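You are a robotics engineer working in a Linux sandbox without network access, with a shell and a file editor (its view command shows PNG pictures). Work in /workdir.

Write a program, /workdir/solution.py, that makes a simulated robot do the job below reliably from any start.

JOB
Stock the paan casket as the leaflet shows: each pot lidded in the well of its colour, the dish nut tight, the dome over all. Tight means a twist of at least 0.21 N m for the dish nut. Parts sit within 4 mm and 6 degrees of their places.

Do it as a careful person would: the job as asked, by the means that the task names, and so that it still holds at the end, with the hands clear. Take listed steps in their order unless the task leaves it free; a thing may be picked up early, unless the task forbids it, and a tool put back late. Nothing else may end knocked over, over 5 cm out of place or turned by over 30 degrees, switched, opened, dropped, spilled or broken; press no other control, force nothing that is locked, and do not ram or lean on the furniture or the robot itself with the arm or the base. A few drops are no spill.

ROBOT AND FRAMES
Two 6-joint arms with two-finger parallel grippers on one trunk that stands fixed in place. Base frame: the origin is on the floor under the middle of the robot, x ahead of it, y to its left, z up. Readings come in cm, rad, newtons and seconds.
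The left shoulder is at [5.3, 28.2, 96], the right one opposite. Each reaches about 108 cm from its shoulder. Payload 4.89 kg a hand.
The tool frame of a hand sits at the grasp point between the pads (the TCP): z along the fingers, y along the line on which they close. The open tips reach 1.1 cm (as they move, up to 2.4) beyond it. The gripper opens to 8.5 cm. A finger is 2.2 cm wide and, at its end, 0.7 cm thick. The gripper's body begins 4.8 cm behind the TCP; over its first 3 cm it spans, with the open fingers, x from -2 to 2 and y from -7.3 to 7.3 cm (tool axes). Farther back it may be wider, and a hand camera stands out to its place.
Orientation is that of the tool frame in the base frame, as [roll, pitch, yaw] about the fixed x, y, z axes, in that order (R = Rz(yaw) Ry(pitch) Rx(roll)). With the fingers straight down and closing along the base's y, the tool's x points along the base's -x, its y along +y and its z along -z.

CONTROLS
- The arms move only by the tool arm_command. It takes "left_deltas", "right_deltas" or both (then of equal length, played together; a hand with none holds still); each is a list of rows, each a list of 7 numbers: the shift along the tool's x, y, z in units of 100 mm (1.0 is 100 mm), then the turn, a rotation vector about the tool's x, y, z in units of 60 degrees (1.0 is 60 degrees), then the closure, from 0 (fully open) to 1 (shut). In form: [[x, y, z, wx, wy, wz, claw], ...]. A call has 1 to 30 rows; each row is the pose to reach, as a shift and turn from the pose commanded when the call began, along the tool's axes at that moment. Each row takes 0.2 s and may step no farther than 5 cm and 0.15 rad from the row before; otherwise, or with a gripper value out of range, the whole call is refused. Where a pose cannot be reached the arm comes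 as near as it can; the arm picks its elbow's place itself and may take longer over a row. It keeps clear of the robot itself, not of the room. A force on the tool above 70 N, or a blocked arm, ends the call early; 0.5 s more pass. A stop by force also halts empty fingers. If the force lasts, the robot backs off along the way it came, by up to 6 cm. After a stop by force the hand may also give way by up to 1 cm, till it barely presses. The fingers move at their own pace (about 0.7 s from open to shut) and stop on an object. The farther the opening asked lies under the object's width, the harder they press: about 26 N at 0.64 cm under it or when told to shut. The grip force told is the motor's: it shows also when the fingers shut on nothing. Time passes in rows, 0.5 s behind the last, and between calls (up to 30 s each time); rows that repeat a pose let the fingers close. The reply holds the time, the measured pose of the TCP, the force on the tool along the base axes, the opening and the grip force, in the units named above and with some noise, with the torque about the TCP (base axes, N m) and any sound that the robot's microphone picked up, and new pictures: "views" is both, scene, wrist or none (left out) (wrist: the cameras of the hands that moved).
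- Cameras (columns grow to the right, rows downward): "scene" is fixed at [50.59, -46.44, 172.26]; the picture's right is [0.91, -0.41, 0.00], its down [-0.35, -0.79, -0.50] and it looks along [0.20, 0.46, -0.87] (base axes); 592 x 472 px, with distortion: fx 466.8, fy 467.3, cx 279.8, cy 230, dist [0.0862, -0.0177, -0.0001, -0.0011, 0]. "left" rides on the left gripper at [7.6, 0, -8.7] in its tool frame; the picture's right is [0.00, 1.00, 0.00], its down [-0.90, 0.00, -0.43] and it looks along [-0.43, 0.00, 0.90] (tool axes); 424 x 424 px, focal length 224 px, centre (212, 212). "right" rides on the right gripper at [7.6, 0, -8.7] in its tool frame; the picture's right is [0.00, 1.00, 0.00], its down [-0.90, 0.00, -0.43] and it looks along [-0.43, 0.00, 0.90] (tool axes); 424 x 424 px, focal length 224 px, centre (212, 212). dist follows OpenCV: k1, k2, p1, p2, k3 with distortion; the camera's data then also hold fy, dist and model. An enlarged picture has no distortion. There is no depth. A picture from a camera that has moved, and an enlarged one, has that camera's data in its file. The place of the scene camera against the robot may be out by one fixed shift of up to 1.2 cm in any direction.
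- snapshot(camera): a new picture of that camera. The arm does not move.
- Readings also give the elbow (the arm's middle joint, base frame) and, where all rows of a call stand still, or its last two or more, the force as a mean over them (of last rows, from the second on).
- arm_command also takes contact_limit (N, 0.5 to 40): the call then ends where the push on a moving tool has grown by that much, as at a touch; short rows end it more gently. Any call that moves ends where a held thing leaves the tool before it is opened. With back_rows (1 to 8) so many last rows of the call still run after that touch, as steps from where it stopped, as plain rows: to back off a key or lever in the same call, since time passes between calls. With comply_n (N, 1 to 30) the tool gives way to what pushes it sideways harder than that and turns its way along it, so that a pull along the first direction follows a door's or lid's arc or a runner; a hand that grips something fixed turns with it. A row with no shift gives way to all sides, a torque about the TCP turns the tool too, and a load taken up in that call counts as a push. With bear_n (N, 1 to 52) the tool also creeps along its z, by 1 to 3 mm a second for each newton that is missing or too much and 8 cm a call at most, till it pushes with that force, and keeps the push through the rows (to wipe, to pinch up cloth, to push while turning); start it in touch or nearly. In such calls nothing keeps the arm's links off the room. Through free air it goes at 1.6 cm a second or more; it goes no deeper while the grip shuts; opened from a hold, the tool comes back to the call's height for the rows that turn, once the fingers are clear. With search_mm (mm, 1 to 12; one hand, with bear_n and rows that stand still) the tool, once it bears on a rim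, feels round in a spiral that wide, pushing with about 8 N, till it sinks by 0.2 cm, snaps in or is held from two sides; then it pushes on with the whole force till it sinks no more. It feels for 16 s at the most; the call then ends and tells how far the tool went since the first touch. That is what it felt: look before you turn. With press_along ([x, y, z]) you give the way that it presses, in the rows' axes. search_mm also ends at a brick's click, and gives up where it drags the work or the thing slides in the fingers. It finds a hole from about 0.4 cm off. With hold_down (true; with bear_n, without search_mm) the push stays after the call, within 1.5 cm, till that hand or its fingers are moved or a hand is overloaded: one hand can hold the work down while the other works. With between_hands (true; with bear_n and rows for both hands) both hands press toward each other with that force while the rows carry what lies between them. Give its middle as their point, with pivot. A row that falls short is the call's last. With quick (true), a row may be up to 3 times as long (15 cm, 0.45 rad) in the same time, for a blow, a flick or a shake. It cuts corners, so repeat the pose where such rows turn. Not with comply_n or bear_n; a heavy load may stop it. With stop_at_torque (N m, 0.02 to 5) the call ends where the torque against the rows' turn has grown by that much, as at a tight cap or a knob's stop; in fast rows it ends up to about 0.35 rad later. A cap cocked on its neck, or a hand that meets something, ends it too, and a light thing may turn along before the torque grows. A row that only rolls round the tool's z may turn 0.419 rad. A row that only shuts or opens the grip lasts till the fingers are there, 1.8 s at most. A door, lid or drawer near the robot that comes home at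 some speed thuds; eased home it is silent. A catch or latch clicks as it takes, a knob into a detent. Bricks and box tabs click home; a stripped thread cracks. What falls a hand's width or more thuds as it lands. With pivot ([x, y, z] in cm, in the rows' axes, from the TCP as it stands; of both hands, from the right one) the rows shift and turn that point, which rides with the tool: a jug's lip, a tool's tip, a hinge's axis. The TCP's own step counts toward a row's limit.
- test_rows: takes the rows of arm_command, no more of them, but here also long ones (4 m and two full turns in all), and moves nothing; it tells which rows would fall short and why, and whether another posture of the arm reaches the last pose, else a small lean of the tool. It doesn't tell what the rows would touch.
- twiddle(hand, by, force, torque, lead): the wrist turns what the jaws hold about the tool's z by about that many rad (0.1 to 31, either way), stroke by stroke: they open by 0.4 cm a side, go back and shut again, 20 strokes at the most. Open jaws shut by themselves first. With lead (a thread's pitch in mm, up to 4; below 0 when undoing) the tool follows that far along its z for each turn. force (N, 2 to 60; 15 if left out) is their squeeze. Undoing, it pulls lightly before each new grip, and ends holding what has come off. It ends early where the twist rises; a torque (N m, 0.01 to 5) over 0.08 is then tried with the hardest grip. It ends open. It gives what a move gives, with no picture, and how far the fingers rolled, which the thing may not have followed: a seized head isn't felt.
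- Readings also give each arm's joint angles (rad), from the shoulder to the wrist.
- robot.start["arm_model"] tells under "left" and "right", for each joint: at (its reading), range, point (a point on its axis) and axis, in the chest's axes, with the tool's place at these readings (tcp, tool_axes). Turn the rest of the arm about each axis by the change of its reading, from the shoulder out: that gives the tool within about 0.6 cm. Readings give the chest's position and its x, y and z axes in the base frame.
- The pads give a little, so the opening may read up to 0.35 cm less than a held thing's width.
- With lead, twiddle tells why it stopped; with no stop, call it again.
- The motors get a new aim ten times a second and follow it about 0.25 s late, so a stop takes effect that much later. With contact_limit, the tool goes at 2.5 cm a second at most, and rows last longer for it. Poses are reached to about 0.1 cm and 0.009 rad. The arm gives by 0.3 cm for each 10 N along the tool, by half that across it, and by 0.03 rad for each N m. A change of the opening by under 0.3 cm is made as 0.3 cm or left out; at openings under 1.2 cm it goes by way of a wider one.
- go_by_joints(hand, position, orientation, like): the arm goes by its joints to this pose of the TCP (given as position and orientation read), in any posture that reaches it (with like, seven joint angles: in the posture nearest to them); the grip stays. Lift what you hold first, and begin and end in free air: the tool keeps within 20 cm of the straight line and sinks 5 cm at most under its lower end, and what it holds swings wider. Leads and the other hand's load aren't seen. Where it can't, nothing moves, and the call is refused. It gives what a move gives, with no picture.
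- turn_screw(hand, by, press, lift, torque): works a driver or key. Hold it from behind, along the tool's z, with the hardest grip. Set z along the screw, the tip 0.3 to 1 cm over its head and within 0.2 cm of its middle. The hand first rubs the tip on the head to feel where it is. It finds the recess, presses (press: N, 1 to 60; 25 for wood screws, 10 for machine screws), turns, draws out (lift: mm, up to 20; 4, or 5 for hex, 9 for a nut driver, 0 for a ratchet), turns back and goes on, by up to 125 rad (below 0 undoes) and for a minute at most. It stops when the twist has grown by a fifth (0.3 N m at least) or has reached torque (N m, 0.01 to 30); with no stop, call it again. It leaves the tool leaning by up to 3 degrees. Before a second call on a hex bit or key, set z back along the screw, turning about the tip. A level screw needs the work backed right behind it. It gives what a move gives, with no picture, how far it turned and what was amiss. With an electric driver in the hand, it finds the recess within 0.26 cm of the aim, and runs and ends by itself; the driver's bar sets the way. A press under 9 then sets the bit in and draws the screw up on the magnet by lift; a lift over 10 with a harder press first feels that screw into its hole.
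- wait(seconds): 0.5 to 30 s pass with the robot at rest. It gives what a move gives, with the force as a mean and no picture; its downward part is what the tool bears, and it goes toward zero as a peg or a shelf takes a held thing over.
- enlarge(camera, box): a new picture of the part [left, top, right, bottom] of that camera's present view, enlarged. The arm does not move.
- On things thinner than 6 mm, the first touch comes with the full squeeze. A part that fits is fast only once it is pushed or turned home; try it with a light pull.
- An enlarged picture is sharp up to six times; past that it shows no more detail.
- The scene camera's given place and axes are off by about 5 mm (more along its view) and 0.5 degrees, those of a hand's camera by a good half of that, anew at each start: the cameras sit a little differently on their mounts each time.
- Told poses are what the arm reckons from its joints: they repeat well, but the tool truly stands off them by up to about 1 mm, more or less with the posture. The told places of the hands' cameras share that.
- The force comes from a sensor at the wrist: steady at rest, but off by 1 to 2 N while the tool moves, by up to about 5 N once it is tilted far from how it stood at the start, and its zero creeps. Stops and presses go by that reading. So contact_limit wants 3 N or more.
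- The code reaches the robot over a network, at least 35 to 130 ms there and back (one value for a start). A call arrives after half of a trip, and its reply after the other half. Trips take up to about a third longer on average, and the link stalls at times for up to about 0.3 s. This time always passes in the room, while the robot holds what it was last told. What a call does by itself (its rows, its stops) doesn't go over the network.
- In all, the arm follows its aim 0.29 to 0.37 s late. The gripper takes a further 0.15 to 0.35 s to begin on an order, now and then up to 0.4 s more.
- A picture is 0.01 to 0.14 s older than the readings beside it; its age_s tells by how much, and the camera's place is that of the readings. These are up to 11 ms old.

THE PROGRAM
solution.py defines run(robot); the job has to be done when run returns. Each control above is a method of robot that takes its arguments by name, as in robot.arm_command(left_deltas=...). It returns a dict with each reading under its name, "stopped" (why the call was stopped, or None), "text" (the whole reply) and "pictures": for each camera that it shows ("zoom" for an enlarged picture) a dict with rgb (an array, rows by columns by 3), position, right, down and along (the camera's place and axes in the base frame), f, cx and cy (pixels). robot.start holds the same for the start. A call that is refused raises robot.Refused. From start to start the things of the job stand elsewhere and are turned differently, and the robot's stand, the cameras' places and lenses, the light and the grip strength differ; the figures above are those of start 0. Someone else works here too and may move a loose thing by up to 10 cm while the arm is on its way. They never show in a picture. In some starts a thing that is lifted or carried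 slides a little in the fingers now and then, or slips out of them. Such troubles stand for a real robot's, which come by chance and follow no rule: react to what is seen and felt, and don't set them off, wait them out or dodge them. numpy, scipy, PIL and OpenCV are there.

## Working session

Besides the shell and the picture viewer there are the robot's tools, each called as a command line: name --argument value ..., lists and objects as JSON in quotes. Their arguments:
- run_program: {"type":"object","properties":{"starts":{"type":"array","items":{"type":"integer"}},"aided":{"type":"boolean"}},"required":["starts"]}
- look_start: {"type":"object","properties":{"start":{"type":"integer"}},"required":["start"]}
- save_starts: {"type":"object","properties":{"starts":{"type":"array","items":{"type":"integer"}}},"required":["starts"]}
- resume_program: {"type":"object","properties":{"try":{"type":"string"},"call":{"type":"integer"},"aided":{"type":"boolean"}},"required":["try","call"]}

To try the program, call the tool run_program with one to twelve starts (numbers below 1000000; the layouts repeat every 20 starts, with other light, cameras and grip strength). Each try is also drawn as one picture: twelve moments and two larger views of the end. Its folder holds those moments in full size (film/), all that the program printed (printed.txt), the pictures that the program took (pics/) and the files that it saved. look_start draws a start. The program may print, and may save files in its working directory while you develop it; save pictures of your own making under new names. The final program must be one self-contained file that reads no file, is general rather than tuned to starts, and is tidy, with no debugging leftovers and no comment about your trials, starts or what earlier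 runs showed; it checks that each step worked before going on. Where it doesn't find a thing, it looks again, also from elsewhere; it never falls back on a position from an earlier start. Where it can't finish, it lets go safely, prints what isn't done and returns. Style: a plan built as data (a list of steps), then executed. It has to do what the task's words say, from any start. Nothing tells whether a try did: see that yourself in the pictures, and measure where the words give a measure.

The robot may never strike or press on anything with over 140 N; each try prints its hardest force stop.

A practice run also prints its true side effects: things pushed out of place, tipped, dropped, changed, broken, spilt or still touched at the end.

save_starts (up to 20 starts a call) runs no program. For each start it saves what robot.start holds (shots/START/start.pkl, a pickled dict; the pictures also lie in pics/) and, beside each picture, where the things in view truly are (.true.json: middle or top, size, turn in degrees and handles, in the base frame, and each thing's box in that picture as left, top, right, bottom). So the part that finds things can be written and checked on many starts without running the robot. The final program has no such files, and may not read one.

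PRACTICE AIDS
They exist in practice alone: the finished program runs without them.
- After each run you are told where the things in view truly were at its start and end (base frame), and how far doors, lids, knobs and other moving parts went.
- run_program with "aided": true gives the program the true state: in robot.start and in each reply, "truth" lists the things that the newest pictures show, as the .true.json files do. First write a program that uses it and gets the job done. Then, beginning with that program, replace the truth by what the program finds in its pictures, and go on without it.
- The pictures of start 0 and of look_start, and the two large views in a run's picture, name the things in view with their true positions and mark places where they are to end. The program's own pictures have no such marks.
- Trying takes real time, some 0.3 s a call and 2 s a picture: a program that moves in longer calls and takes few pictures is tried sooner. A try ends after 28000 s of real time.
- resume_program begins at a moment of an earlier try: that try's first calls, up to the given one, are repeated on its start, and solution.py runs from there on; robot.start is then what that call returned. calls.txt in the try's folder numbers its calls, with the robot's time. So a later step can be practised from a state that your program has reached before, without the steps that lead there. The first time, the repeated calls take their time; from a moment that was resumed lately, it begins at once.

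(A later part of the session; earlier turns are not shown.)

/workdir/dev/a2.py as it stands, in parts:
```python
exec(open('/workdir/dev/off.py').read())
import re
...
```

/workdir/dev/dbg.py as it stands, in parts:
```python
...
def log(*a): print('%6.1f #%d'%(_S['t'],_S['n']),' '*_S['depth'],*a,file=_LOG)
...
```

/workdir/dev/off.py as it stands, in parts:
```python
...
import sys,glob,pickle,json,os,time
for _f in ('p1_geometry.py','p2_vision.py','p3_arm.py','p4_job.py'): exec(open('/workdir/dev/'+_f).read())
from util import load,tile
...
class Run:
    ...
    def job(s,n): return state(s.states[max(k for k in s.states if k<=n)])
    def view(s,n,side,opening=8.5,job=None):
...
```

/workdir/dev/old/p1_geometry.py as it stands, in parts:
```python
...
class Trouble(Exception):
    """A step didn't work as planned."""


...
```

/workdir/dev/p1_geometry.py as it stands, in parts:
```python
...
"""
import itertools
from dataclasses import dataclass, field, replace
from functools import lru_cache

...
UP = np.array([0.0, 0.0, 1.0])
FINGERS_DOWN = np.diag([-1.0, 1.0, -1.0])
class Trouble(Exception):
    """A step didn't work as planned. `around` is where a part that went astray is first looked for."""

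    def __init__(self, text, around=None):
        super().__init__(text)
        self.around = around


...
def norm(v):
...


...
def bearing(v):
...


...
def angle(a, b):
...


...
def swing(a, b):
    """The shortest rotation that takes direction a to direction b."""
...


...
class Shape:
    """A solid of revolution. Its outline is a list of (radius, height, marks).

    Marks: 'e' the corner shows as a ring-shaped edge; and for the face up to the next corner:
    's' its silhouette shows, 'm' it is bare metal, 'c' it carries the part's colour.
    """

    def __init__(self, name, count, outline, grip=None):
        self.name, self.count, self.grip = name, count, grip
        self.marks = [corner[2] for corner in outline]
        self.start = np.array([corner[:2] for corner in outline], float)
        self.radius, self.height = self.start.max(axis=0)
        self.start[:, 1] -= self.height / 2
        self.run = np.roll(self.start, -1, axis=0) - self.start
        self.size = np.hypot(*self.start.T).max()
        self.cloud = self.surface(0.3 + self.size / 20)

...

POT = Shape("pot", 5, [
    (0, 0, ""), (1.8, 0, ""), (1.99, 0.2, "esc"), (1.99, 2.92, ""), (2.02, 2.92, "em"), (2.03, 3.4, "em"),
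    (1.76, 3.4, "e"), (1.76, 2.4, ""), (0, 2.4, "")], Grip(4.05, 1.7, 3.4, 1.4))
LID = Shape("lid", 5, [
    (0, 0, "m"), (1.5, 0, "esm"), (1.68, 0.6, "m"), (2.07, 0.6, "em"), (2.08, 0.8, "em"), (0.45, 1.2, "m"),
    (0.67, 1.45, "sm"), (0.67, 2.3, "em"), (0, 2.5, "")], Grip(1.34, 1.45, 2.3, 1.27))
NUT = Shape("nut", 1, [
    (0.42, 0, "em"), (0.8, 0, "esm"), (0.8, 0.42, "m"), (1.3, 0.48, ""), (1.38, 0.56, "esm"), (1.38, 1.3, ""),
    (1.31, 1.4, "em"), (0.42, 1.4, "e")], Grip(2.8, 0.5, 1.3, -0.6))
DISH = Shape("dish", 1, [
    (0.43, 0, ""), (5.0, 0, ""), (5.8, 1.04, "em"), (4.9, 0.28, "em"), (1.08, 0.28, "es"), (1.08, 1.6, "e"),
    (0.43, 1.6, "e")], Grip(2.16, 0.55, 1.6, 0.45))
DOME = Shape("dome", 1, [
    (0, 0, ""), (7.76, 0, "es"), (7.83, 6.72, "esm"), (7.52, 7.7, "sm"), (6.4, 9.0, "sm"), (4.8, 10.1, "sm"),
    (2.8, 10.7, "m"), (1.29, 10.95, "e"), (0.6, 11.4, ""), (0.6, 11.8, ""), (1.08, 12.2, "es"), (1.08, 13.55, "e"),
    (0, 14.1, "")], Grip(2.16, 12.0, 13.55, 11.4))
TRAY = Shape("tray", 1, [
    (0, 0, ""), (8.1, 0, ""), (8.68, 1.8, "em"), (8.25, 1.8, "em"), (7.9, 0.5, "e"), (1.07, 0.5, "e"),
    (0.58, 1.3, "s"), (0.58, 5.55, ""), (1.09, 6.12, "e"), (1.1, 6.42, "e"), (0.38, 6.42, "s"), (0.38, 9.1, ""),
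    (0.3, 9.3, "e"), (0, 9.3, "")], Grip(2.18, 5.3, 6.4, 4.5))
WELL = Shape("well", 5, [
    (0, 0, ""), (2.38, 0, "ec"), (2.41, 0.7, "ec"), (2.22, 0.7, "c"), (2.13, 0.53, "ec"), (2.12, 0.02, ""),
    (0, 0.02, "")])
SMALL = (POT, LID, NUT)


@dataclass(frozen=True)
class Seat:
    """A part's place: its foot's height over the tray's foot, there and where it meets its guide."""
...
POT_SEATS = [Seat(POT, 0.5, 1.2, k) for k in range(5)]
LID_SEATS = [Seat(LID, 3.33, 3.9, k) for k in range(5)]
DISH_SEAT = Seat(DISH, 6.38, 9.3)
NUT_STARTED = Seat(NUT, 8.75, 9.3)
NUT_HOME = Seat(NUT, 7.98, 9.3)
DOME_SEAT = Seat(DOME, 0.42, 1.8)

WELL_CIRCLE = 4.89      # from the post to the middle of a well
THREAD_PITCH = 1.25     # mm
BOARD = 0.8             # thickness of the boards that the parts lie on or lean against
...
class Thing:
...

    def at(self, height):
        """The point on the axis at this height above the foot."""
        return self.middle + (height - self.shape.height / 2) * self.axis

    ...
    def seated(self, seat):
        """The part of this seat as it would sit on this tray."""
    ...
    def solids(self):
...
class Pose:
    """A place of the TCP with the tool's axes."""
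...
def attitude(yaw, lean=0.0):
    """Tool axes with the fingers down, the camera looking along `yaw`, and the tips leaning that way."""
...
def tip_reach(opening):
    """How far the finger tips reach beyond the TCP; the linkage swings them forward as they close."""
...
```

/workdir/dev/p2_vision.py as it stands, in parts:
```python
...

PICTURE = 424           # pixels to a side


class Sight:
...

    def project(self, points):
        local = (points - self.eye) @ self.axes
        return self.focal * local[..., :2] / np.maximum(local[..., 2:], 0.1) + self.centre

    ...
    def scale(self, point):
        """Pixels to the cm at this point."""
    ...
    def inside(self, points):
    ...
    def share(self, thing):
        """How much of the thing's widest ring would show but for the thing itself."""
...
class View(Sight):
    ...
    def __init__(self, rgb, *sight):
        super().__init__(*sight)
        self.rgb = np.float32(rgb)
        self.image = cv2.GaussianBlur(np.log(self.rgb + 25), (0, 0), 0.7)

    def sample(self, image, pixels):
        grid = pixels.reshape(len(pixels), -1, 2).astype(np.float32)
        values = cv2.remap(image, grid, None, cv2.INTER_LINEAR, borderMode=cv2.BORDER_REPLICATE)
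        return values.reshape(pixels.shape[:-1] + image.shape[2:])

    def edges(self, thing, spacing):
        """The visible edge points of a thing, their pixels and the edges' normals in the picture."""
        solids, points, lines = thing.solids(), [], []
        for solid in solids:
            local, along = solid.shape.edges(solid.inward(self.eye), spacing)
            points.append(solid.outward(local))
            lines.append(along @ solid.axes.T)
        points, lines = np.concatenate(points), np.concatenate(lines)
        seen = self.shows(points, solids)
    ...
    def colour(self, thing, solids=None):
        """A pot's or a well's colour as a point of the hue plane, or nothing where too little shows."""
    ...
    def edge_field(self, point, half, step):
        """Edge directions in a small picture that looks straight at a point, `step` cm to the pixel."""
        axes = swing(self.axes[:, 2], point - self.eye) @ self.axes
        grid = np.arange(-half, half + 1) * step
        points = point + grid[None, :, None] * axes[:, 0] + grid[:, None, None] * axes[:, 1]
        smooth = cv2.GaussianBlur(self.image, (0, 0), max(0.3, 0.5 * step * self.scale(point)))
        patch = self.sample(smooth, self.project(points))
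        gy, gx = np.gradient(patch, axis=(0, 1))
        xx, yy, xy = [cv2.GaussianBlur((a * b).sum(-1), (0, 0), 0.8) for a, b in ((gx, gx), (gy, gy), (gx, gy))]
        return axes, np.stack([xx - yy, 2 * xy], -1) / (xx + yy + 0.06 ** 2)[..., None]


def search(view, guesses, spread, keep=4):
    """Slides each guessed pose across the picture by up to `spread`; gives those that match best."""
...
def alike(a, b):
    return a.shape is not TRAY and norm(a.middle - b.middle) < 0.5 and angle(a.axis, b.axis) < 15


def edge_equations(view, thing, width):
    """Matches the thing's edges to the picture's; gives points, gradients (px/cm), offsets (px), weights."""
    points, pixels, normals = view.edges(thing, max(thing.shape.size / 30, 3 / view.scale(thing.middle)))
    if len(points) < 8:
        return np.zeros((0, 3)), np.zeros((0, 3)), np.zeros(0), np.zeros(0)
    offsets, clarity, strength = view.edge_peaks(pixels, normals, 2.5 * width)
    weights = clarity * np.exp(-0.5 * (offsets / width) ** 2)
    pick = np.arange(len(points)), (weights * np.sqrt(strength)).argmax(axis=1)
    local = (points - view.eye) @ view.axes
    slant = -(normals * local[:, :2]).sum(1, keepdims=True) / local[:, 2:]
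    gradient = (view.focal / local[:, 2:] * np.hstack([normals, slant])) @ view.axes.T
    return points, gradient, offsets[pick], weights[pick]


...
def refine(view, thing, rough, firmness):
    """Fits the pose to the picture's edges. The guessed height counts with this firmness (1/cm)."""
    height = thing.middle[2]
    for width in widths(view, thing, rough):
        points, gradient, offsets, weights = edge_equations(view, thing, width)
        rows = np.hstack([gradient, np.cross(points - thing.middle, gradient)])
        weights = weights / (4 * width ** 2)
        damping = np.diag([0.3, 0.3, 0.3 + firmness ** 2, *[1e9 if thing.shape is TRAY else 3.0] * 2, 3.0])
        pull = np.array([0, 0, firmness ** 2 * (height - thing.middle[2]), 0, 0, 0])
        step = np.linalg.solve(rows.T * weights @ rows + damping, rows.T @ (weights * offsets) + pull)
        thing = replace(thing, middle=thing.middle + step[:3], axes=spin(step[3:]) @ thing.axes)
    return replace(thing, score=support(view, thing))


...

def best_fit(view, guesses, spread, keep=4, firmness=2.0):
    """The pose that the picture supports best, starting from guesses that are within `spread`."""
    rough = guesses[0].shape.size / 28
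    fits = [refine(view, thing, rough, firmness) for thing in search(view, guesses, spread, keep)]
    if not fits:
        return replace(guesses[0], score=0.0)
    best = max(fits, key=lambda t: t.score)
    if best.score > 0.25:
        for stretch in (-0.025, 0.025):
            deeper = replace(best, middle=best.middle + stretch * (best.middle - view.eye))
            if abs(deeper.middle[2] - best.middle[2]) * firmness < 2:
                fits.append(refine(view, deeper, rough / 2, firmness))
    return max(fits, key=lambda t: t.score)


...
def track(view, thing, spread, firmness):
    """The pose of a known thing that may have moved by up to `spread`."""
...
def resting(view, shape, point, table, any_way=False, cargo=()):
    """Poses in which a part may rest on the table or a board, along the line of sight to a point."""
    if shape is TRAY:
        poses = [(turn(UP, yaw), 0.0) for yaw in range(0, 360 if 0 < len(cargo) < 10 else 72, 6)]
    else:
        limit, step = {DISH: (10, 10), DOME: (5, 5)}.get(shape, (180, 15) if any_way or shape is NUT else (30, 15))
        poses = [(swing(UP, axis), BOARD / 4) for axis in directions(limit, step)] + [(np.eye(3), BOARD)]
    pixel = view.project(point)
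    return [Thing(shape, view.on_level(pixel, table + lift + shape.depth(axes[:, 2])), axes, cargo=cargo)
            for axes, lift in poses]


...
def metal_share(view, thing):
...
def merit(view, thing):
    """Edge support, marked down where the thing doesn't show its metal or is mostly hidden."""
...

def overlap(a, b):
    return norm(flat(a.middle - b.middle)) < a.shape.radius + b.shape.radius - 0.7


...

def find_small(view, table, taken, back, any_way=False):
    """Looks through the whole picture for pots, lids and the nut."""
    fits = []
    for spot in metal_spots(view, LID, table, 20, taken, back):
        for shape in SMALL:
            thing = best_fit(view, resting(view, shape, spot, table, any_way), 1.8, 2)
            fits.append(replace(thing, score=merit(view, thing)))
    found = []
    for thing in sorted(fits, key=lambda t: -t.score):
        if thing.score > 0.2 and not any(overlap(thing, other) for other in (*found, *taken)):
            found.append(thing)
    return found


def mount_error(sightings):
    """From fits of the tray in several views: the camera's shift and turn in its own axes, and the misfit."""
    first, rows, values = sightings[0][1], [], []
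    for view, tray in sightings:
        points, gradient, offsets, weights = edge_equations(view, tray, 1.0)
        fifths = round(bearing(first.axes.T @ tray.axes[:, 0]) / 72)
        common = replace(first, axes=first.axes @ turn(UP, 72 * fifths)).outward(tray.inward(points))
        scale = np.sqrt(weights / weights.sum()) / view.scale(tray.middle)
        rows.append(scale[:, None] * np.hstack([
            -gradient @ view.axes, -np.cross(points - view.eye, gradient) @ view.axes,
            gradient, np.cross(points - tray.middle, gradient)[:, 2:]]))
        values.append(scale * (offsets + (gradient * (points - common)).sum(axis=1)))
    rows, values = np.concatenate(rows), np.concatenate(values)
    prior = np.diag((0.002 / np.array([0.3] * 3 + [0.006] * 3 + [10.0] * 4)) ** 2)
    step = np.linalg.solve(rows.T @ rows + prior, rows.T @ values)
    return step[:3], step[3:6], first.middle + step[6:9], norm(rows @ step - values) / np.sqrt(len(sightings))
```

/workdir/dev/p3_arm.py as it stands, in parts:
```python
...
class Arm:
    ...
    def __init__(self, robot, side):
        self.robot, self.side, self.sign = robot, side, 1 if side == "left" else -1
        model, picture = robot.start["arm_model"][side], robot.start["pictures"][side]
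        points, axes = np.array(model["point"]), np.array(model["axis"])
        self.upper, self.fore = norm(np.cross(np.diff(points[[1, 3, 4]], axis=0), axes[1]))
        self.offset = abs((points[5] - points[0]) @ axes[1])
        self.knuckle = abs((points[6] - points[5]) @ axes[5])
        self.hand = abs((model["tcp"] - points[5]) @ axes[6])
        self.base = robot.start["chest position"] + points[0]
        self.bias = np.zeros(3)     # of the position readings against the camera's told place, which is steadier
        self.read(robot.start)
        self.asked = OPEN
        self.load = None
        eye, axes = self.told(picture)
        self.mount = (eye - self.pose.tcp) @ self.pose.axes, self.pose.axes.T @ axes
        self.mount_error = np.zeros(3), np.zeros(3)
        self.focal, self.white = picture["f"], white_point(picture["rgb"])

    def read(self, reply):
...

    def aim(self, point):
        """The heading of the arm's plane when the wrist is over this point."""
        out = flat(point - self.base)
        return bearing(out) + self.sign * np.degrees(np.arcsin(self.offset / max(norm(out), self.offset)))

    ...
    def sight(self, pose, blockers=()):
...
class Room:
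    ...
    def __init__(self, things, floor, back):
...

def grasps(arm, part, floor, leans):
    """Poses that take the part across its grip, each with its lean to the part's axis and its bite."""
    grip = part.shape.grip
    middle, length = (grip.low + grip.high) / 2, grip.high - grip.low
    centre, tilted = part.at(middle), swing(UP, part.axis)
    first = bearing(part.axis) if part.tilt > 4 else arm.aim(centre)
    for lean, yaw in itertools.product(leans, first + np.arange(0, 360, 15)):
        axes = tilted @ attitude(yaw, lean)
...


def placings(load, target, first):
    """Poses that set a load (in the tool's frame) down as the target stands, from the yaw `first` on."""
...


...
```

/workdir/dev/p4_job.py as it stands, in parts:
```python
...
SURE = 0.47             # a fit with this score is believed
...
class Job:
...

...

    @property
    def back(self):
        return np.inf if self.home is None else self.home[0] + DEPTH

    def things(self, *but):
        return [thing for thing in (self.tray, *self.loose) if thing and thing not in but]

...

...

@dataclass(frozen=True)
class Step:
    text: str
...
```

```bash
cd /workdir && grep -v "  \. arm_command" runs/011_start19/log.txt | cut -c1-200; grep "  \. arm_command" runs/011_start19/log.txt | cut -c1-160
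```

```text
   0.0 #1  zero [-0.18  0.04  0.  ] nut -26.0 tray -87.0 z [65.6, -5.1, 84.7] keys False time_s: 965.9
left_position: [46.96, 47.99, 108.02]
left_orientation: [3.141, 0.003, 3.14]
left_wrist_force: [0.1, -0.5, 0.6]
left_mean force: [0.05, -0.39, 0.48]
left_wrist_torque: [0.07, 0.01, -0.02]
left_opening: 8.48
left_gripper_force: 0.1
left_joint angles: [-0.476, -0.232, 0.0, 1.936, 1.707, 1.569, -0.478]
left_elbow: [-2.39, 36.91, 137.41]
right_position: [65.74, -5.1, 86.27]
right_orientation: [3.136, 0.002, -2.783]
right_wrist_force: [1.2, -2.3, 0.2]
right_mean force: [0.88, -1.11, -0.2]
right_wrist_torque: [-0.18, 0.04, 0.0]
right_opening: 2.81
right_gripper_force: 20.5
right_joint angles: [0.36, 0.632, 0.0, 1.471, 2.103, 1.566, 0.002]
right_elbow: [29.19, -32.5, 130.31]
right joints allow a turn about the tool's z of: [2.967, -2.967]
chest position: [0.01, 0.01, 96.0]
chest axes: [[1.0, 0.0, 0.0], [0.0, 1.0, 0.0], [0.0, 0.0, 1.0]]
 967.6 #2  plain 0 yaw 19.7 T [-0.1   0.01  0.14] 
 969.1 #3  plain 1 yaw 18.5 T [-0.04  0.08  0.13] 
 970.6 #5  plain 2 yaw 17.3 T [0.14 0.16 0.08] nut -26.0 tray -87.0 z [65.6, -5.1, 84.7] keys False
 972.3 #6  plain 3 yaw 16.2 T [0.17 0.11 0.07] 
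 973.8 #7  plain 4 yaw 14.9 T [0.11 0.05 0.07] 
 975.3 #9  plain 5 yaw 13.7 T [0.15 0.13 0.06] nut -26.0 tray -87.0 z [65.6, -5.1, 84.7] keys False
 977.0 #10  plain 6 yaw 12.3 T [-0.05  0.12  0.07] 
 978.5 #11  plain 7 yaw 11.1 T [-0.01  0.04  0.08] 
 980.0 #13  plain 8 yaw 10.1 T [0.07 0.1  0.04] nut -26.0 tray -87.0 z [65.6, -5.1, 84.7] keys False
 981.6 #14  plain 9 yaw 8.7 T [-0.13  0.07  0.02] 
 983.2 #15  plain 10 yaw 7.6 T [0.03 0.09 0.  ] 
 984.7 #17  plain 11 yaw 6.1 T [-0.06  0.07  0.  ] nut -26.0 tray -87.0 z [65.6, -5.1, 84.7] keys False
 987.4 #18    . wait [[seconds 2]] [65.82, -5.11, 86.25] F [1.3, -3.1, 0.1] T [-0.13, 0.09, -0.03] o 2.72  
 987.4 #18  wait [-0.13, 0.09, -0.03]
 988.7 #19    opening 4.2 -> 4.2
 988.7 #20  zero [0.07 0.08 0.  ] nut -26.0 tray -87.0 z [65.6, -5.1, 84.7] keys False
 990.8 #21    opening 0 -> 2.7
 990.8 #22  zero [-0.09  0.08 -0.06] nut -26.0 tray -87.0 z [65.6, -5.1, 84.7] keys False
 992.4 #23  fast 0 yaw 2.3 T [-0.04  0.15 -0.06] 
 994.0 #24  fast 1 yaw -1.8 T [-0.15  0.08  0.11] 
 995.5 #26  fast 2 yaw -5.2 T [-0.04  0.17  0.27] nut -26.0 tray -87.0 z [65.6, -5.1, 84.7] keys False
 997.1 #27  fast 3 yaw -9.1 T [0.01 0.14 0.26] 
 998.6 #28  fast 4 yaw -13.2 T [ 0.   -0.01  0.25] 
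1000.2 #30  fast 5 yaw -17.5 T [0.03 0.05 0.22] nut -28.0 tray -88.0 z [65.6, -5.1, 84.7] keys False
1001.6 #31    opening 4.2 -> 4.2
1001.6 #32  zero [0.1  0.02 0.  ] nut -28.0 tray -88.0 z [65.6, -5.1, 84.7] keys False
1003.7 #33    opening 0 -> 2.7
1003.7 #34  zero [0.03 0.1  0.02] nut -28.0 tray -88.0 z [65.6, -5.0, 84.7] keys False
1005.3 #35  bear 0 yaw -20.5 T [0.04 0.21 0.09] 
1006.8 #36  bear 1 yaw -23.7 T [0.02 0.17 0.04] 
1008.4 #38  bear 2 yaw -26.6 T [0.07 0.13 0.03] nut -28.0 tray -88.0 z [65.6, -5.0, 84.7] keys False
1010.0 #39  bear 3 yaw -29.3 T [0.08 0.15 0.2 ] 
1011.5 #40  bear 4 yaw -32.5 T [-0.14  0.07  0.2 ] 
1013.0 #42  bear 5 yaw -35.7 T [0.08 0.26 0.16] nut -29.0 tray -88.0 z [65.6, -5.0, 84.7] keys False
1014.7 #43  bear 6 yaw -38.6 T [-0.05  0.04  0.2 ] 
1016.2 #44  bear 7 yaw -41.6 T [-0.19  0.33  0.1 ] 
1017.7 #46  bear 8 yaw -44.7 T [-0.07  0.13  0.11] nut -29.0 tray -88.0 z [65.6, -5.0, 84.7] keys False
1019.6 #47    opening 4.2 -> 4.2
1019.6 #48  zero [ 0.1  -0.02 -0.01] nut -29.0 tray -88.0 z [65.6, -5.0, 84.7] keys False
1021.0 #49    opening 0 -> 2.6
1021.0 #50  zero [ 0.05  0.08 -0.04] nut -29.0 tray -88.0 z [65.6, -5.0, 84.7] keys False
1022.7 #51  back 0 yaw -43.7 T [ 0.03  0.3  -0.14] 
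1024.2 #52  back 1 yaw -42.6 T [ 0.01  0.26 -0.25] 
1025.7 #54  back 2 yaw -40.9 T [-0.05  0.36 -0.22] nut -28.0 tray -88.0 z [65.6, -5.0, 84.7] keys False
1027.4 #55  back 3 yaw -39.6 T [ 0.02  0.36 -0.3 ] 
1028.9 #56  back 4 yaw -37.8 T [ 0.04  0.34 -0.28] 
1030.4 #58  back 5 yaw -36.5 T [ 0.09  0.35 -0.3 ] nut -24.0 tray -88.0 z [65.6, -5.0, 84.7] keys False
1032.1 #59  back 6 yaw -34.7 T [ 0.07  0.31 -0.27] 
1033.8 #60  back 7 yaw -33.3 T [-0.01  0.36 -0.26] 
1035.3 #62  back 8 yaw -32.2 T [-0.06  0.17 -0.33] nut -22.0 tray -88.0 z [65.6, -5.0, 84.7] keys False
1037.0 #63  back 9 yaw -30.6 T [-0.05  0.28 -0.26] 
1038.5 #64  back 10 yaw -29.0 T [-0.07  0.21 -0.32] 
1040.0 #66  back 11 yaw -27.4 T [-0.02  0.24 -0.33] nut -20.0 tray -88.0 z [65.6, -5.0, 84.7] keys False
1041.6 #67  back 12 yaw -26.1 T [-0.09  0.21 -0.33] 
1043.2 #68  back 13 yaw -24.3 T [-0.04  0.28 -0.28] 
1044.7 #70  back 14 yaw -23.0 T [ 0.07  0.33 -0.29] nut -19.0 tray -88.0 z [65.6, -5.0, 84.7] keys False
1005.3 #35    . arm_command [[bear_n 15]] [65.79, -5.08, 85.9] F [-1.6, -2.3, 11.5] T [0.04, 0.21, 0.09] o 2.76  
1006.8 #36    . arm_command [[bear_n 15]] [65.82, -5.12, 85.52] F [-1.7, -4.9, 12.4] T [0.02, 0.17, 0.04] o 2.76  
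1008.4 #37    . arm_command [[bear_n 15]] [65.82, -5.13, 85.28] F [0.0, -4.0, 11.7] T [0.07, 0.13, 0.03] o 2.76  
1010.0 #39    . arm_command [[bear_n 15]] [65.84, -5.12, 85.06] F [-3.4, -5.8, 14.3] T [0.08, 0.15, 0.2] o 2.76  
1011.5 #40    . arm_command [[bear_n 15]] [65.88, -5.16, 85.06] F [-0.9, -4.4, 15.9] T [-0.14, 0.07, 0.2] o 2.76  
1013.0 #41    . arm_command [[bear_n 15]] [65.9, -5.22, 85.05] F [0.7, -7.5, 13.4] T [0.08, 0.26, 0.16] o 2.72  
1014.7 #43    . arm_command [[bear_n 15]] [65.93, -5.26, 85.05] F [-0.2, -7.0, 13.5] T [-0.05, 0.04, 0.2] o 2.72  
1016.2 #44    . arm_command [[bear_n 15]] [65.96, -5.26, 85.04] F [1.0, -7.0, 15.4] T [-0.19, 0.33, 0.1] o 2.68  
1017.7 #45    . arm_command [[bear_n 15]] [65.96, -5.29, 85.05] F [0.0, -9.9, 15.3] T [-0.07, 0.13, 0.11] o 2.64  
```

```bash
cd /workdir/dev && cat > a3.py <<'EOF'
exec(open('/workdir/dev/off.py').read())
import re
from multiprocessing import Pool
def work(d):
    r=Run(d); out=[]
    lines=open(r.d+'/log.txt').read().split('\n')
    for i,l in enumerate(lines):
        if '> confirm' in l and ('<pot' in l or '<lid' in l):
            m=[re.search(r'#(\d+) +look (\w+) <tray',x) for x in lines[i:i+5]]; m=[x for x in m if x]
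            if not m: continue
            n,side=int(m[0][1]),m[0][2]; job=r.job(n); v=r.view(n,side,8.5,job); tray=job.tray
            for seat in POT_SEATS+LID_SEATS:
                have=seat in tray.cargo
                if seat.shape is LID and POT_SEATS[seat.well] not in tray.cargo: continue
                if seat.shape is POT and LID_SEATS[seat.well] in tray.cargo: continue
                t=replace(tray,cargo=tuple(c for c in tray.cargo if c!=seat)); v.blockers=t.solids()
                g=tray.seated(seat)
                if v.share(g)<0.7: continue
                f=track(v,g,1.0,0.5)
                out.append((seat.shape.name,have,f.score,merit(v,f),metal_share(v,f),norm(f.middle-g.middle)))
    return out
if __name__=='__main__':
    res=sum(Pool(5).map(work,['010_start%d'%s for s in(0,1,6,14,19)]),[])
    for sh in('pot','lid'):
        for have in(True,False):
            a=np.array([x[2:] for x in res if x[0]==sh and x[1]==have])
            print(sh,have,len(a)); 
            for k,nm in enumerate(('score','merit','metal','moved')): print('   ',nm,np.percentile(a[:,k],[0,5,25,50,75,95,100]))
EOF
export OMP_NUM_THREADS=1 OPENBLAS_NUM_THREADS=1; nproc; time python a3.py
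```

```text
1
pot True 125
    score [0.49 0.59 0.65 0.68 0.72 0.8  0.86]
    merit [0.49 0.59 0.65 0.68 0.72 0.8  0.86]
    metal [0.73 0.8  0.9  0.97 1.   1.   1.  ]
    moved [0.02 0.04 0.07 0.1  0.16 0.31 0.44]
pot False 50
    score [0.21 0.24 0.38 0.53 0.6  0.74 0.82]
    merit [0.14 0.19 0.29 0.36 0.51 0.62 0.82]
    metal [0.   0.   0.12 0.28 0.69 1.   1.  ]
    moved [0.23 0.45 0.8  1.02 1.47 2.18 2.75]
lid True 74
    score [0.51 0.57 0.61 0.65 0.68 0.71 0.77]
    merit [0.51 0.57 0.61 0.65 0.68 0.71 0.77]
    metal [0.81 0.89 0.93 0.95 0.98 1.   1.  ]
    moved [0.03 0.04 0.08 0.12 0.16 0.22 0.27]
lid False 125
    score [0.22 0.32 0.38 0.44 0.49 0.57 0.61]
    merit [0.1  0.16 0.27 0.33 0.38 0.47 0.54]
    metal [0.03 0.1  0.18 0.3  0.41 0.59 0.71]
    moved [0.06 0.25 0.42 0.6  0.86 1.4  1.68]
real	0m24.272s
user	0m47.327s
sys	0m0.189s
```

```bash
cd /workdir/dev && python - <<'EOF'
p=open('a3.py').read()
p=p.replace("def work(d):","""def evidence(view,thing,blockers):
    view.blockers=blockers
    weights=edge_equations(view,thing,max(1.0,0.025*view.scale(thing.middle)))[3]
    return (weights-0.35).sum()*max(thing.shape.size/30,3/view.scale(thing.middle))
def gain(view,thing,tray):
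    view.blockers=[]
    tray=refine(view,tray,0.1,3.0)
    return evidence(view,thing,tray.solids()), evidence(view,tray,[thing])-evidence(view,tray,[])
def work(d):""")
p=p.replace("norm(f.middle-g.middle)))","norm(f.middle-g.middle),*(q:=gain(v,f,t)),sum(q)))")
p=p.replace("'moved')","'moved','own','hid','gain')").replace("Pool(5).map","map")
open('a3.py','w').write(p)
EOF
export OMP_NUM_THREADS=1 OPENBLAS_NUM_THREADS=1; python a3.py | grep -v "metal\|score\|moved"
```

```text
pot True 125
    merit [0.49 0.59 0.65 0.68 0.72 0.8  0.86]
    own [ 6.3   8.63 11.12 12.68 14.29 16.38 16.93]
    hid [-1.51  0.25  1.64  2.47  3.45  4.98  5.98]
    gain [ 7.29 10.71 13.35 15.53 16.98 18.97 20.68]
pot False 50
    merit [0.14 0.19 0.29 0.36 0.51 0.62 0.82]
    own [-2.83 -1.99  1.75  6.9   9.18 12.61 13.56]
    hid [-14.89 -11.67  -9.88  -8.58  -6.86  -5.13  -3.61]
    gain [-11.42 -10.31  -5.31  -2.38   0.99   2.86   4.4 ]
lid True 74
    merit [0.51 0.57 0.61 0.65 0.68 0.71 0.77]
    own [ 3.12  5.35  6.58  8.28  8.84  9.69 10.31]
    hid [-0.02  1.44  2.79  3.64  4.23  5.11  5.86]
    gain [ 4.27  8.25  9.94 11.38 12.82 14.17 14.85]
lid False 125
    merit [0.1  0.16 0.27 0.33 0.38 0.47 0.54]
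    own [-1.23  0.41  1.53  2.44  3.38  5.44  7.07]
    hid [-13.27  -8.64  -4.3   -1.37  -0.24   0.07   0.87]
    gain [-8.21 -5.76 -2.34  0.73  2.29  3.79  5.6 ]
```

```bash
cd /workdir/dev && mkdir -p old/v2 && cp p*.py dbg.py old/v2/ && python - <<'EOF'
def sub(p,a,b,n=1):
    assert p.count(a)>=1,a
    if n==1: assert p.count(a)==1,(p.count(a),a)
    return p.replace(a,b)
def between(p,a,b,new):
    i=p.index(a); j=p.index(b,i); return p[:i]+new+p[j:]
# ---------------- p1
p=open('p1_geometry.py').read()
p=sub(p,"import itertools\n","import itertools\nfrom copy import copy\n")
p=between(p,'    """A step didn\'t work as planned.','\n\n# -----','    """A step didn\'t work as planned."""\n')
p=sub(p,'''    def __init__(self, name, count, outline, grip=None):
        self.name, self.count, self.grip = name, count, grip''','''    def __init__(self, name, count, outline, *grips):
        self.name, self.count, self.grips = name, count, grips''')
p=sub(p,'''    's' its silhouette shows, 'm' it is bare metal, 'c' it carries the part's colour.
''','''    's' its silhouette shows, 'm' it is bare metal, 'c' it carries the part's colour.
    The first grip is the one that seats the part; the others serve to right it when it has fallen.
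''')
p=between(p,'@dataclass(frozen=True)\nclass Grip','POT = Shape','''SLIGHT = (0, 10, -10, 20, -20, 30, -30)
STEEP = SLIGHT + (45, -45, 60, -60)
ANY_WAY = tuple(range(-180, 180, 15))


@dataclass(frozen=True)
class Grip:
    """A round stretch of a part for the pads: its width and its ends.

    The tips may not pass the height `limit`, the hand `leans` so from the part's axis,
    and the fingers come down wider by `slack`.
    """
    width: float
    low: float
    high: float
    limit: float = None
    leans: tuple = ANY_WAY
    slack: float = 0.9


''')
p=sub(p,"(0, 2.4, \"\")], Grip(4.05, 1.7, 3.4, 1.4))","(0, 2.4, \"\")],\n    Grip(4.05, 1.7, 3.4, 1.4, STEEP, 1.4), Grip(4.0, 1.2, 2.4))")
p=sub(p,"(0, 2.5, \"\")], Grip(1.34, 1.45, 2.3, 1.27))","(0, 2.5, \"\")],\n    Grip(1.34, 1.45, 2.3, 1.27, STEEP, 1.4), Grip(4.16, 0.6, 0.8), Grip(3.3, 0.0, 0.6, 0.57, (180, 170, -170)))")
p=sub(p,"(0.42, 1.4, \"e\")], Grip(2.8, 0.5, 1.3, -0.6))","(0.42, 1.4, \"e\")],\n    Grip(2.8, 0.5, 1.3, -0.6, STEEP, 1.4), Grip(2.8, 0.5, 1.3))")
p=sub(p,"(0.43, 1.6, \"e\")], Grip(2.16, 0.55, 1.6, 0.45))","(0.43, 1.6, \"e\")],\n    Grip(2.16, 0.55, 1.6, 0.45, SLIGHT, 1.4))")
p=sub(p,"(0, 14.1, \"\")], Grip(2.16, 12.0, 13.55, 11.4))","(0, 14.1, \"\")],\n    Grip(2.16, 12.0, 13.55, 11.4, SLIGHT, 1.4))")
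p=sub(p,"(0, 9.3, \"\")], Grip(2.18, 5.3, 6.4, 4.5))","(0, 9.3, \"\")],\n    Grip(2.18, 5.3, 6.4, 4.5, SLIGHT, 1.4))")
p=sub(p,"SMALL = (POT, LID, NUT)\n","SMALL = (POT, LID, NUT)\nPARTS = (DOME, DISH, *SMALL)\n")
p=sub(p,'''    def at(self, height):''','''    @property
    def top(self):
        return self.middle[2] + self.shape.depth(-self.axis)

    def at(self, height):''')
open('p1_geometry.py','w').write(p)

# ---------------- p2
p=open('p2_vision.py').read()
p=sub(p,"PICTURE = 424           # pixels to a side\n","PICTURE = 424           # pixels to a side\nSURE = 0.47             # a fit with this score is believed\n")
p=sub(p,'''    def project(self, points):
        local = (points - self.eye)''','''    def behind(self, blockers):
        """The same, with these solids in the way."""
        other = copy(self)
        other.blockers = blockers
        return other

    def project(self, points):
        local = (points - self.eye)''')
p=sub(p,'''(0, 0), 0.7)

    def sample''','''(0, 0), 0.7)
        self.unexplained = np.ones((PICTURE, PICTURE), np.float32)

    def ignoring(self, thing):
        """The same view, in which a search passes over the edges of a known thing."""
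        other = self.behind(())
        other.unexplained = self.unexplained.copy()
        for column, row in np.round(other.edges(thing, 1 / self.scale(thing.middle))[1]).astype(int):
            other.unexplained[row - 1:row + 2, column - 1:column + 2] = 0
        return other

    def spacing(self, thing):
        return max(thing.shape.size / 30, 3 / self.scale(thing.middle))

    def sample''')
p=sub(p,'''        patch = self.sample(smooth, self.project(points))
''','''        patch, heed = [self.sample(image, self.project(points)) for image in (smooth, self.unexplained)]
''')
p=sub(p,"return axes, np.stack([xx - yy, 2 * xy], -1) / (xx + yy + 0.06 ** 2)[..., None]","return axes, np.stack([xx - yy, 2 * xy], -1) * (heed / (xx + yy + 0.06 ** 2))[..., None]")
p=sub(p,"return a.shape is not TRAY and norm(a.middle - b.middle) < 0.5 and angle(a.axis, b.axis) < 15","return a.shape is b.shape is not TRAY and norm(a.middle - b.middle) < 0.5 and angle(a.axis, b.axis) < 15")
p=sub(p,"view.edges(thing, max(thing.shape.size / 30, 3 / view.scale(thing.middle)))","view.edges(thing, view.spacing(thing))")
p=between(p,"    return replace(thing, score=support(view, thing))","def best_fit",'''    weights = support(view, thing)
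    return replace(thing, score=weights.sum() / (len(weights) + 15))


def support(view, thing):
    """How clearly the picture shows each of the thing's visible edge points."""
    return edge_equations(view, thing, max(1.0, 0.025 * view.scale(thing.middle)))[3]


''')
p=sub(p,"for stretch in (-0.025, 0.025):","for stretch in (-0.025, 0.025) if best.score > 0.55 else (-0.055, -0.025, 0.025, 0.055):")
p=sub(p,'''        limit, step = {DISH: (10, 10), DOME: (5, 5)}.get(shape, (180, 15) if any_way or shape is NUT else (30, 15))
''','''        usual, most, step = {DISH: (10, 70, 10), DOME: (5, 40, 5), NUT: (180, 180, 15)}.get(shape, (30, 180, 15))
        limit = most if any_way else usual
''')
p=sub(p,'''def overlap(a, b):''','''def gain(view, thing, tray):
    """By what length of edges (cm) the picture is better explained with the thing than without it."""
    def surplus(sight, solid):
        return (support(sight, solid) - 0.35).sum() * sight.spacing(solid)

    hidden = surplus(view.behind([thing]), tray) - surplus(view.behind(()), tray) if overlap(thing, tray, 4) else 0
    return surplus(view, thing) + hidden


def ranked(view, fits, tray):
    """The fits with their merits as scores, those first that add most to what is known."""
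    if any(overlap(thing, tray, 4) for thing in fits):
        tray = refine(view.behind(()), tray, 0.1, 3.0)
    rated = []
    for thing in fits:
        score = merit(view, thing)
        worth = gain(view, thing, tray) * score / max(thing.score, 0.01)
        known = any(norm(thing.middle - solid.middle) < 1.5 for solid in tray.solids() if solid.shape is thing.shape)
        if not known and thing.bottom > tray.bottom - 0.8:
            rated.append((worth, replace(thing, score=score if worth > 2 * thing.shape.size else min(score, SURE - 0.05))))
    return [thing for _, thing in sorted(rated, key=lambda pair: -pair[0])]


def identify(view, guess, tray):
    """What the picture shows near the guess, be it another part or one that lies another way round."""
    fits = [track(view, guess, 2.0, 1.0)]
    if fits[0].score < 0.62 or fits[0].tilt > 40:
        fits += [best_fit(view, resting(view, shape, guess.middle, guess.bottom - BOARD / 4, True), 2.0, 4, 1.0)
                 for shape in (SMALL if guess.shape in SMALL else [guess.shape])]
    if guess.shape in SMALL:
        best = max(fits, key=lambda t: t.score)
        fits.append(track(view, replace(best, axes=best.axes @ FINGERS_DOWN), 1.5, 1.0))
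    return next(iter(ranked(view, fits, tray)), replace(guess, score=0.0))


def overlap(a, b, margin=-0.7):''')
p=sub(p,"< a.shape.radius + b.shape.radius - 0.7","< a.shape.radius + b.shape.radius + margin")
p=sub(p,"def find_small(view, table, taken, back, any_way=False):","def find_small(view, table, taken, back):")
p=sub(p,"resting(view, shape, spot, table, any_way), 1.8, 2)","resting(view, shape, spot, table), 1.8, 2)")
p=between(p,"    found = []\n    for thing in sorted(fits, key=lambda t: -t.score):\n        if thing.score > 0.2","def mount_error",'''    return apart([thing for thing in sorted(fits, key=lambda t: -t.score) if thing.score > 0.2], taken)


def apart(things, taken=()):
    """Those of the things that overlap neither an earlier one nor one that is taken."""
    found = []
    for thing in things:
        if not any(overlap(thing, other) for other in (*found, *taken)):
            found.append(thing)
    return found


def find_fallen(view, shape, middle, tray, others):
    """Combs the picture round a point for a part that may lie any way round, also on the tray."""
    bare, pitch, guesses = view.ignoring(tray), 3 + shape.radius / 1.5, []
    highest = max(solid.top for solid in tray.solids()[1:]) - tray.bottom
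    offsets = np.linspace(-11, 11, int(22 / pitch) + 2)
    for ahead, aside, lift in itertools.product(offsets, offsets, np.arange(0, highest + 2, 3.5)):
        poses = resting(view, shape, middle + [ahead, aside, 0], tray.bottom + lift, True)
        if view.inside(poses[0].middle) and (not lift or overlap(poses[0], tray, 1)):
            guesses += search(bare, poses, 0.7 * pitch, 2)
    guesses = [guess for guess in guesses if not any(overlap(guess, other) for other in others)]
    guesses = sorted(guesses, key=lambda t: -t.score)[:30]
    guesses += [tray.seated(seat) for seat in SEATS if seat.shape is shape and seat not in tray.cargo]
    fits = [best_fit(view, [guess], 0.7, 1, 0.7) for guess in guesses if view.inside(guess.middle)]
    return apart([thing for thing in ranked(view, fits, tray) if thing.score > 0.3], others)[:3]


''')
open('p2_vision.py','w').write(p)
p=open('p1_geometry.py').read()
p=sub(p,"DOME_SEAT = Seat(DOME, 0.42, 1.8)\n","DOME_SEAT = Seat(DOME, 0.42, 1.8)\nSEATS = [*POT_SEATS, *LID_SEATS, DISH_SEAT, NUT_STARTED, DOME_SEAT]\n")
open('p1_geometry.py','w').write(p)

# ---------------- p3
p=open('p3_arm.py').read()
p=sub(p,"        self.load = None\n","        self.load = None            # the part in the fingers, in the tool's frame\n        self.grip = None\n")
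p=sub(p,'''    def aim(self, point):''','''    @property
    def holds(self):
        return self.load is not None and abs(self.opening - self.grip.width) < 0.6

    def aim(self, point):''')
p=between(p,"def grasps(","def placings",'''def grasps(arm, part, grip, floor):
    """Poses that take the part across a grip, each with its lean to the part's axis and its bite."""
    middle, length = (grip.low + grip.high) / 2, grip.high - grip.low
    centre, tilted = part.at(middle), swing(UP, part.axis)
    first = bearing(part.axis) if 4 < part.tilt < 176 else arm.aim(centre)
    for lean, yaw in itertools.product(grip.leans, first + np.arange(0, 360, 15)):
        axes = tilted @ attitude(yaw, lean)
        if axes[2, 2] > -0.45:
            continue
        cosine, options = np.cos(np.radians(lean)), []
        for aside in (0.0, -0.4, 0.4):
            corners = np.outer([aside - 1.1, aside + 1.1], axes[:, 0])
            lowest = centre[2] + corners[:, 2].min() - (grip.width / 2 + 1.3) * abs(axes[2, 1])
            depth = min(length / 2 * abs(cosine) + 0.8 - 0.5 * abs(cosine), (lowest - floor) / -axes[2, 2])
            if grip.limit is not None:
                depth = min(depth, *(middle - grip.limit + corners @ part.axis) / cosine)
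            options.append((depth - 0.25 * abs(aside), depth, aside))
        _, depth, aside = max(options)
        bite = length / 2 * abs(cosine) + depth
        if bite > 0.35:
            yield Pose(centre + axes @ [aside, 0, depth - tip_reach(grip.width)], axes), lean, bite


''')
open('p3_arm.py','w').write(p)
EOF
grep -n "grip\b\|\.grip\.\|SLACK\|around\|level_spots" p4_job.py | wc -l
```

```text
29
```

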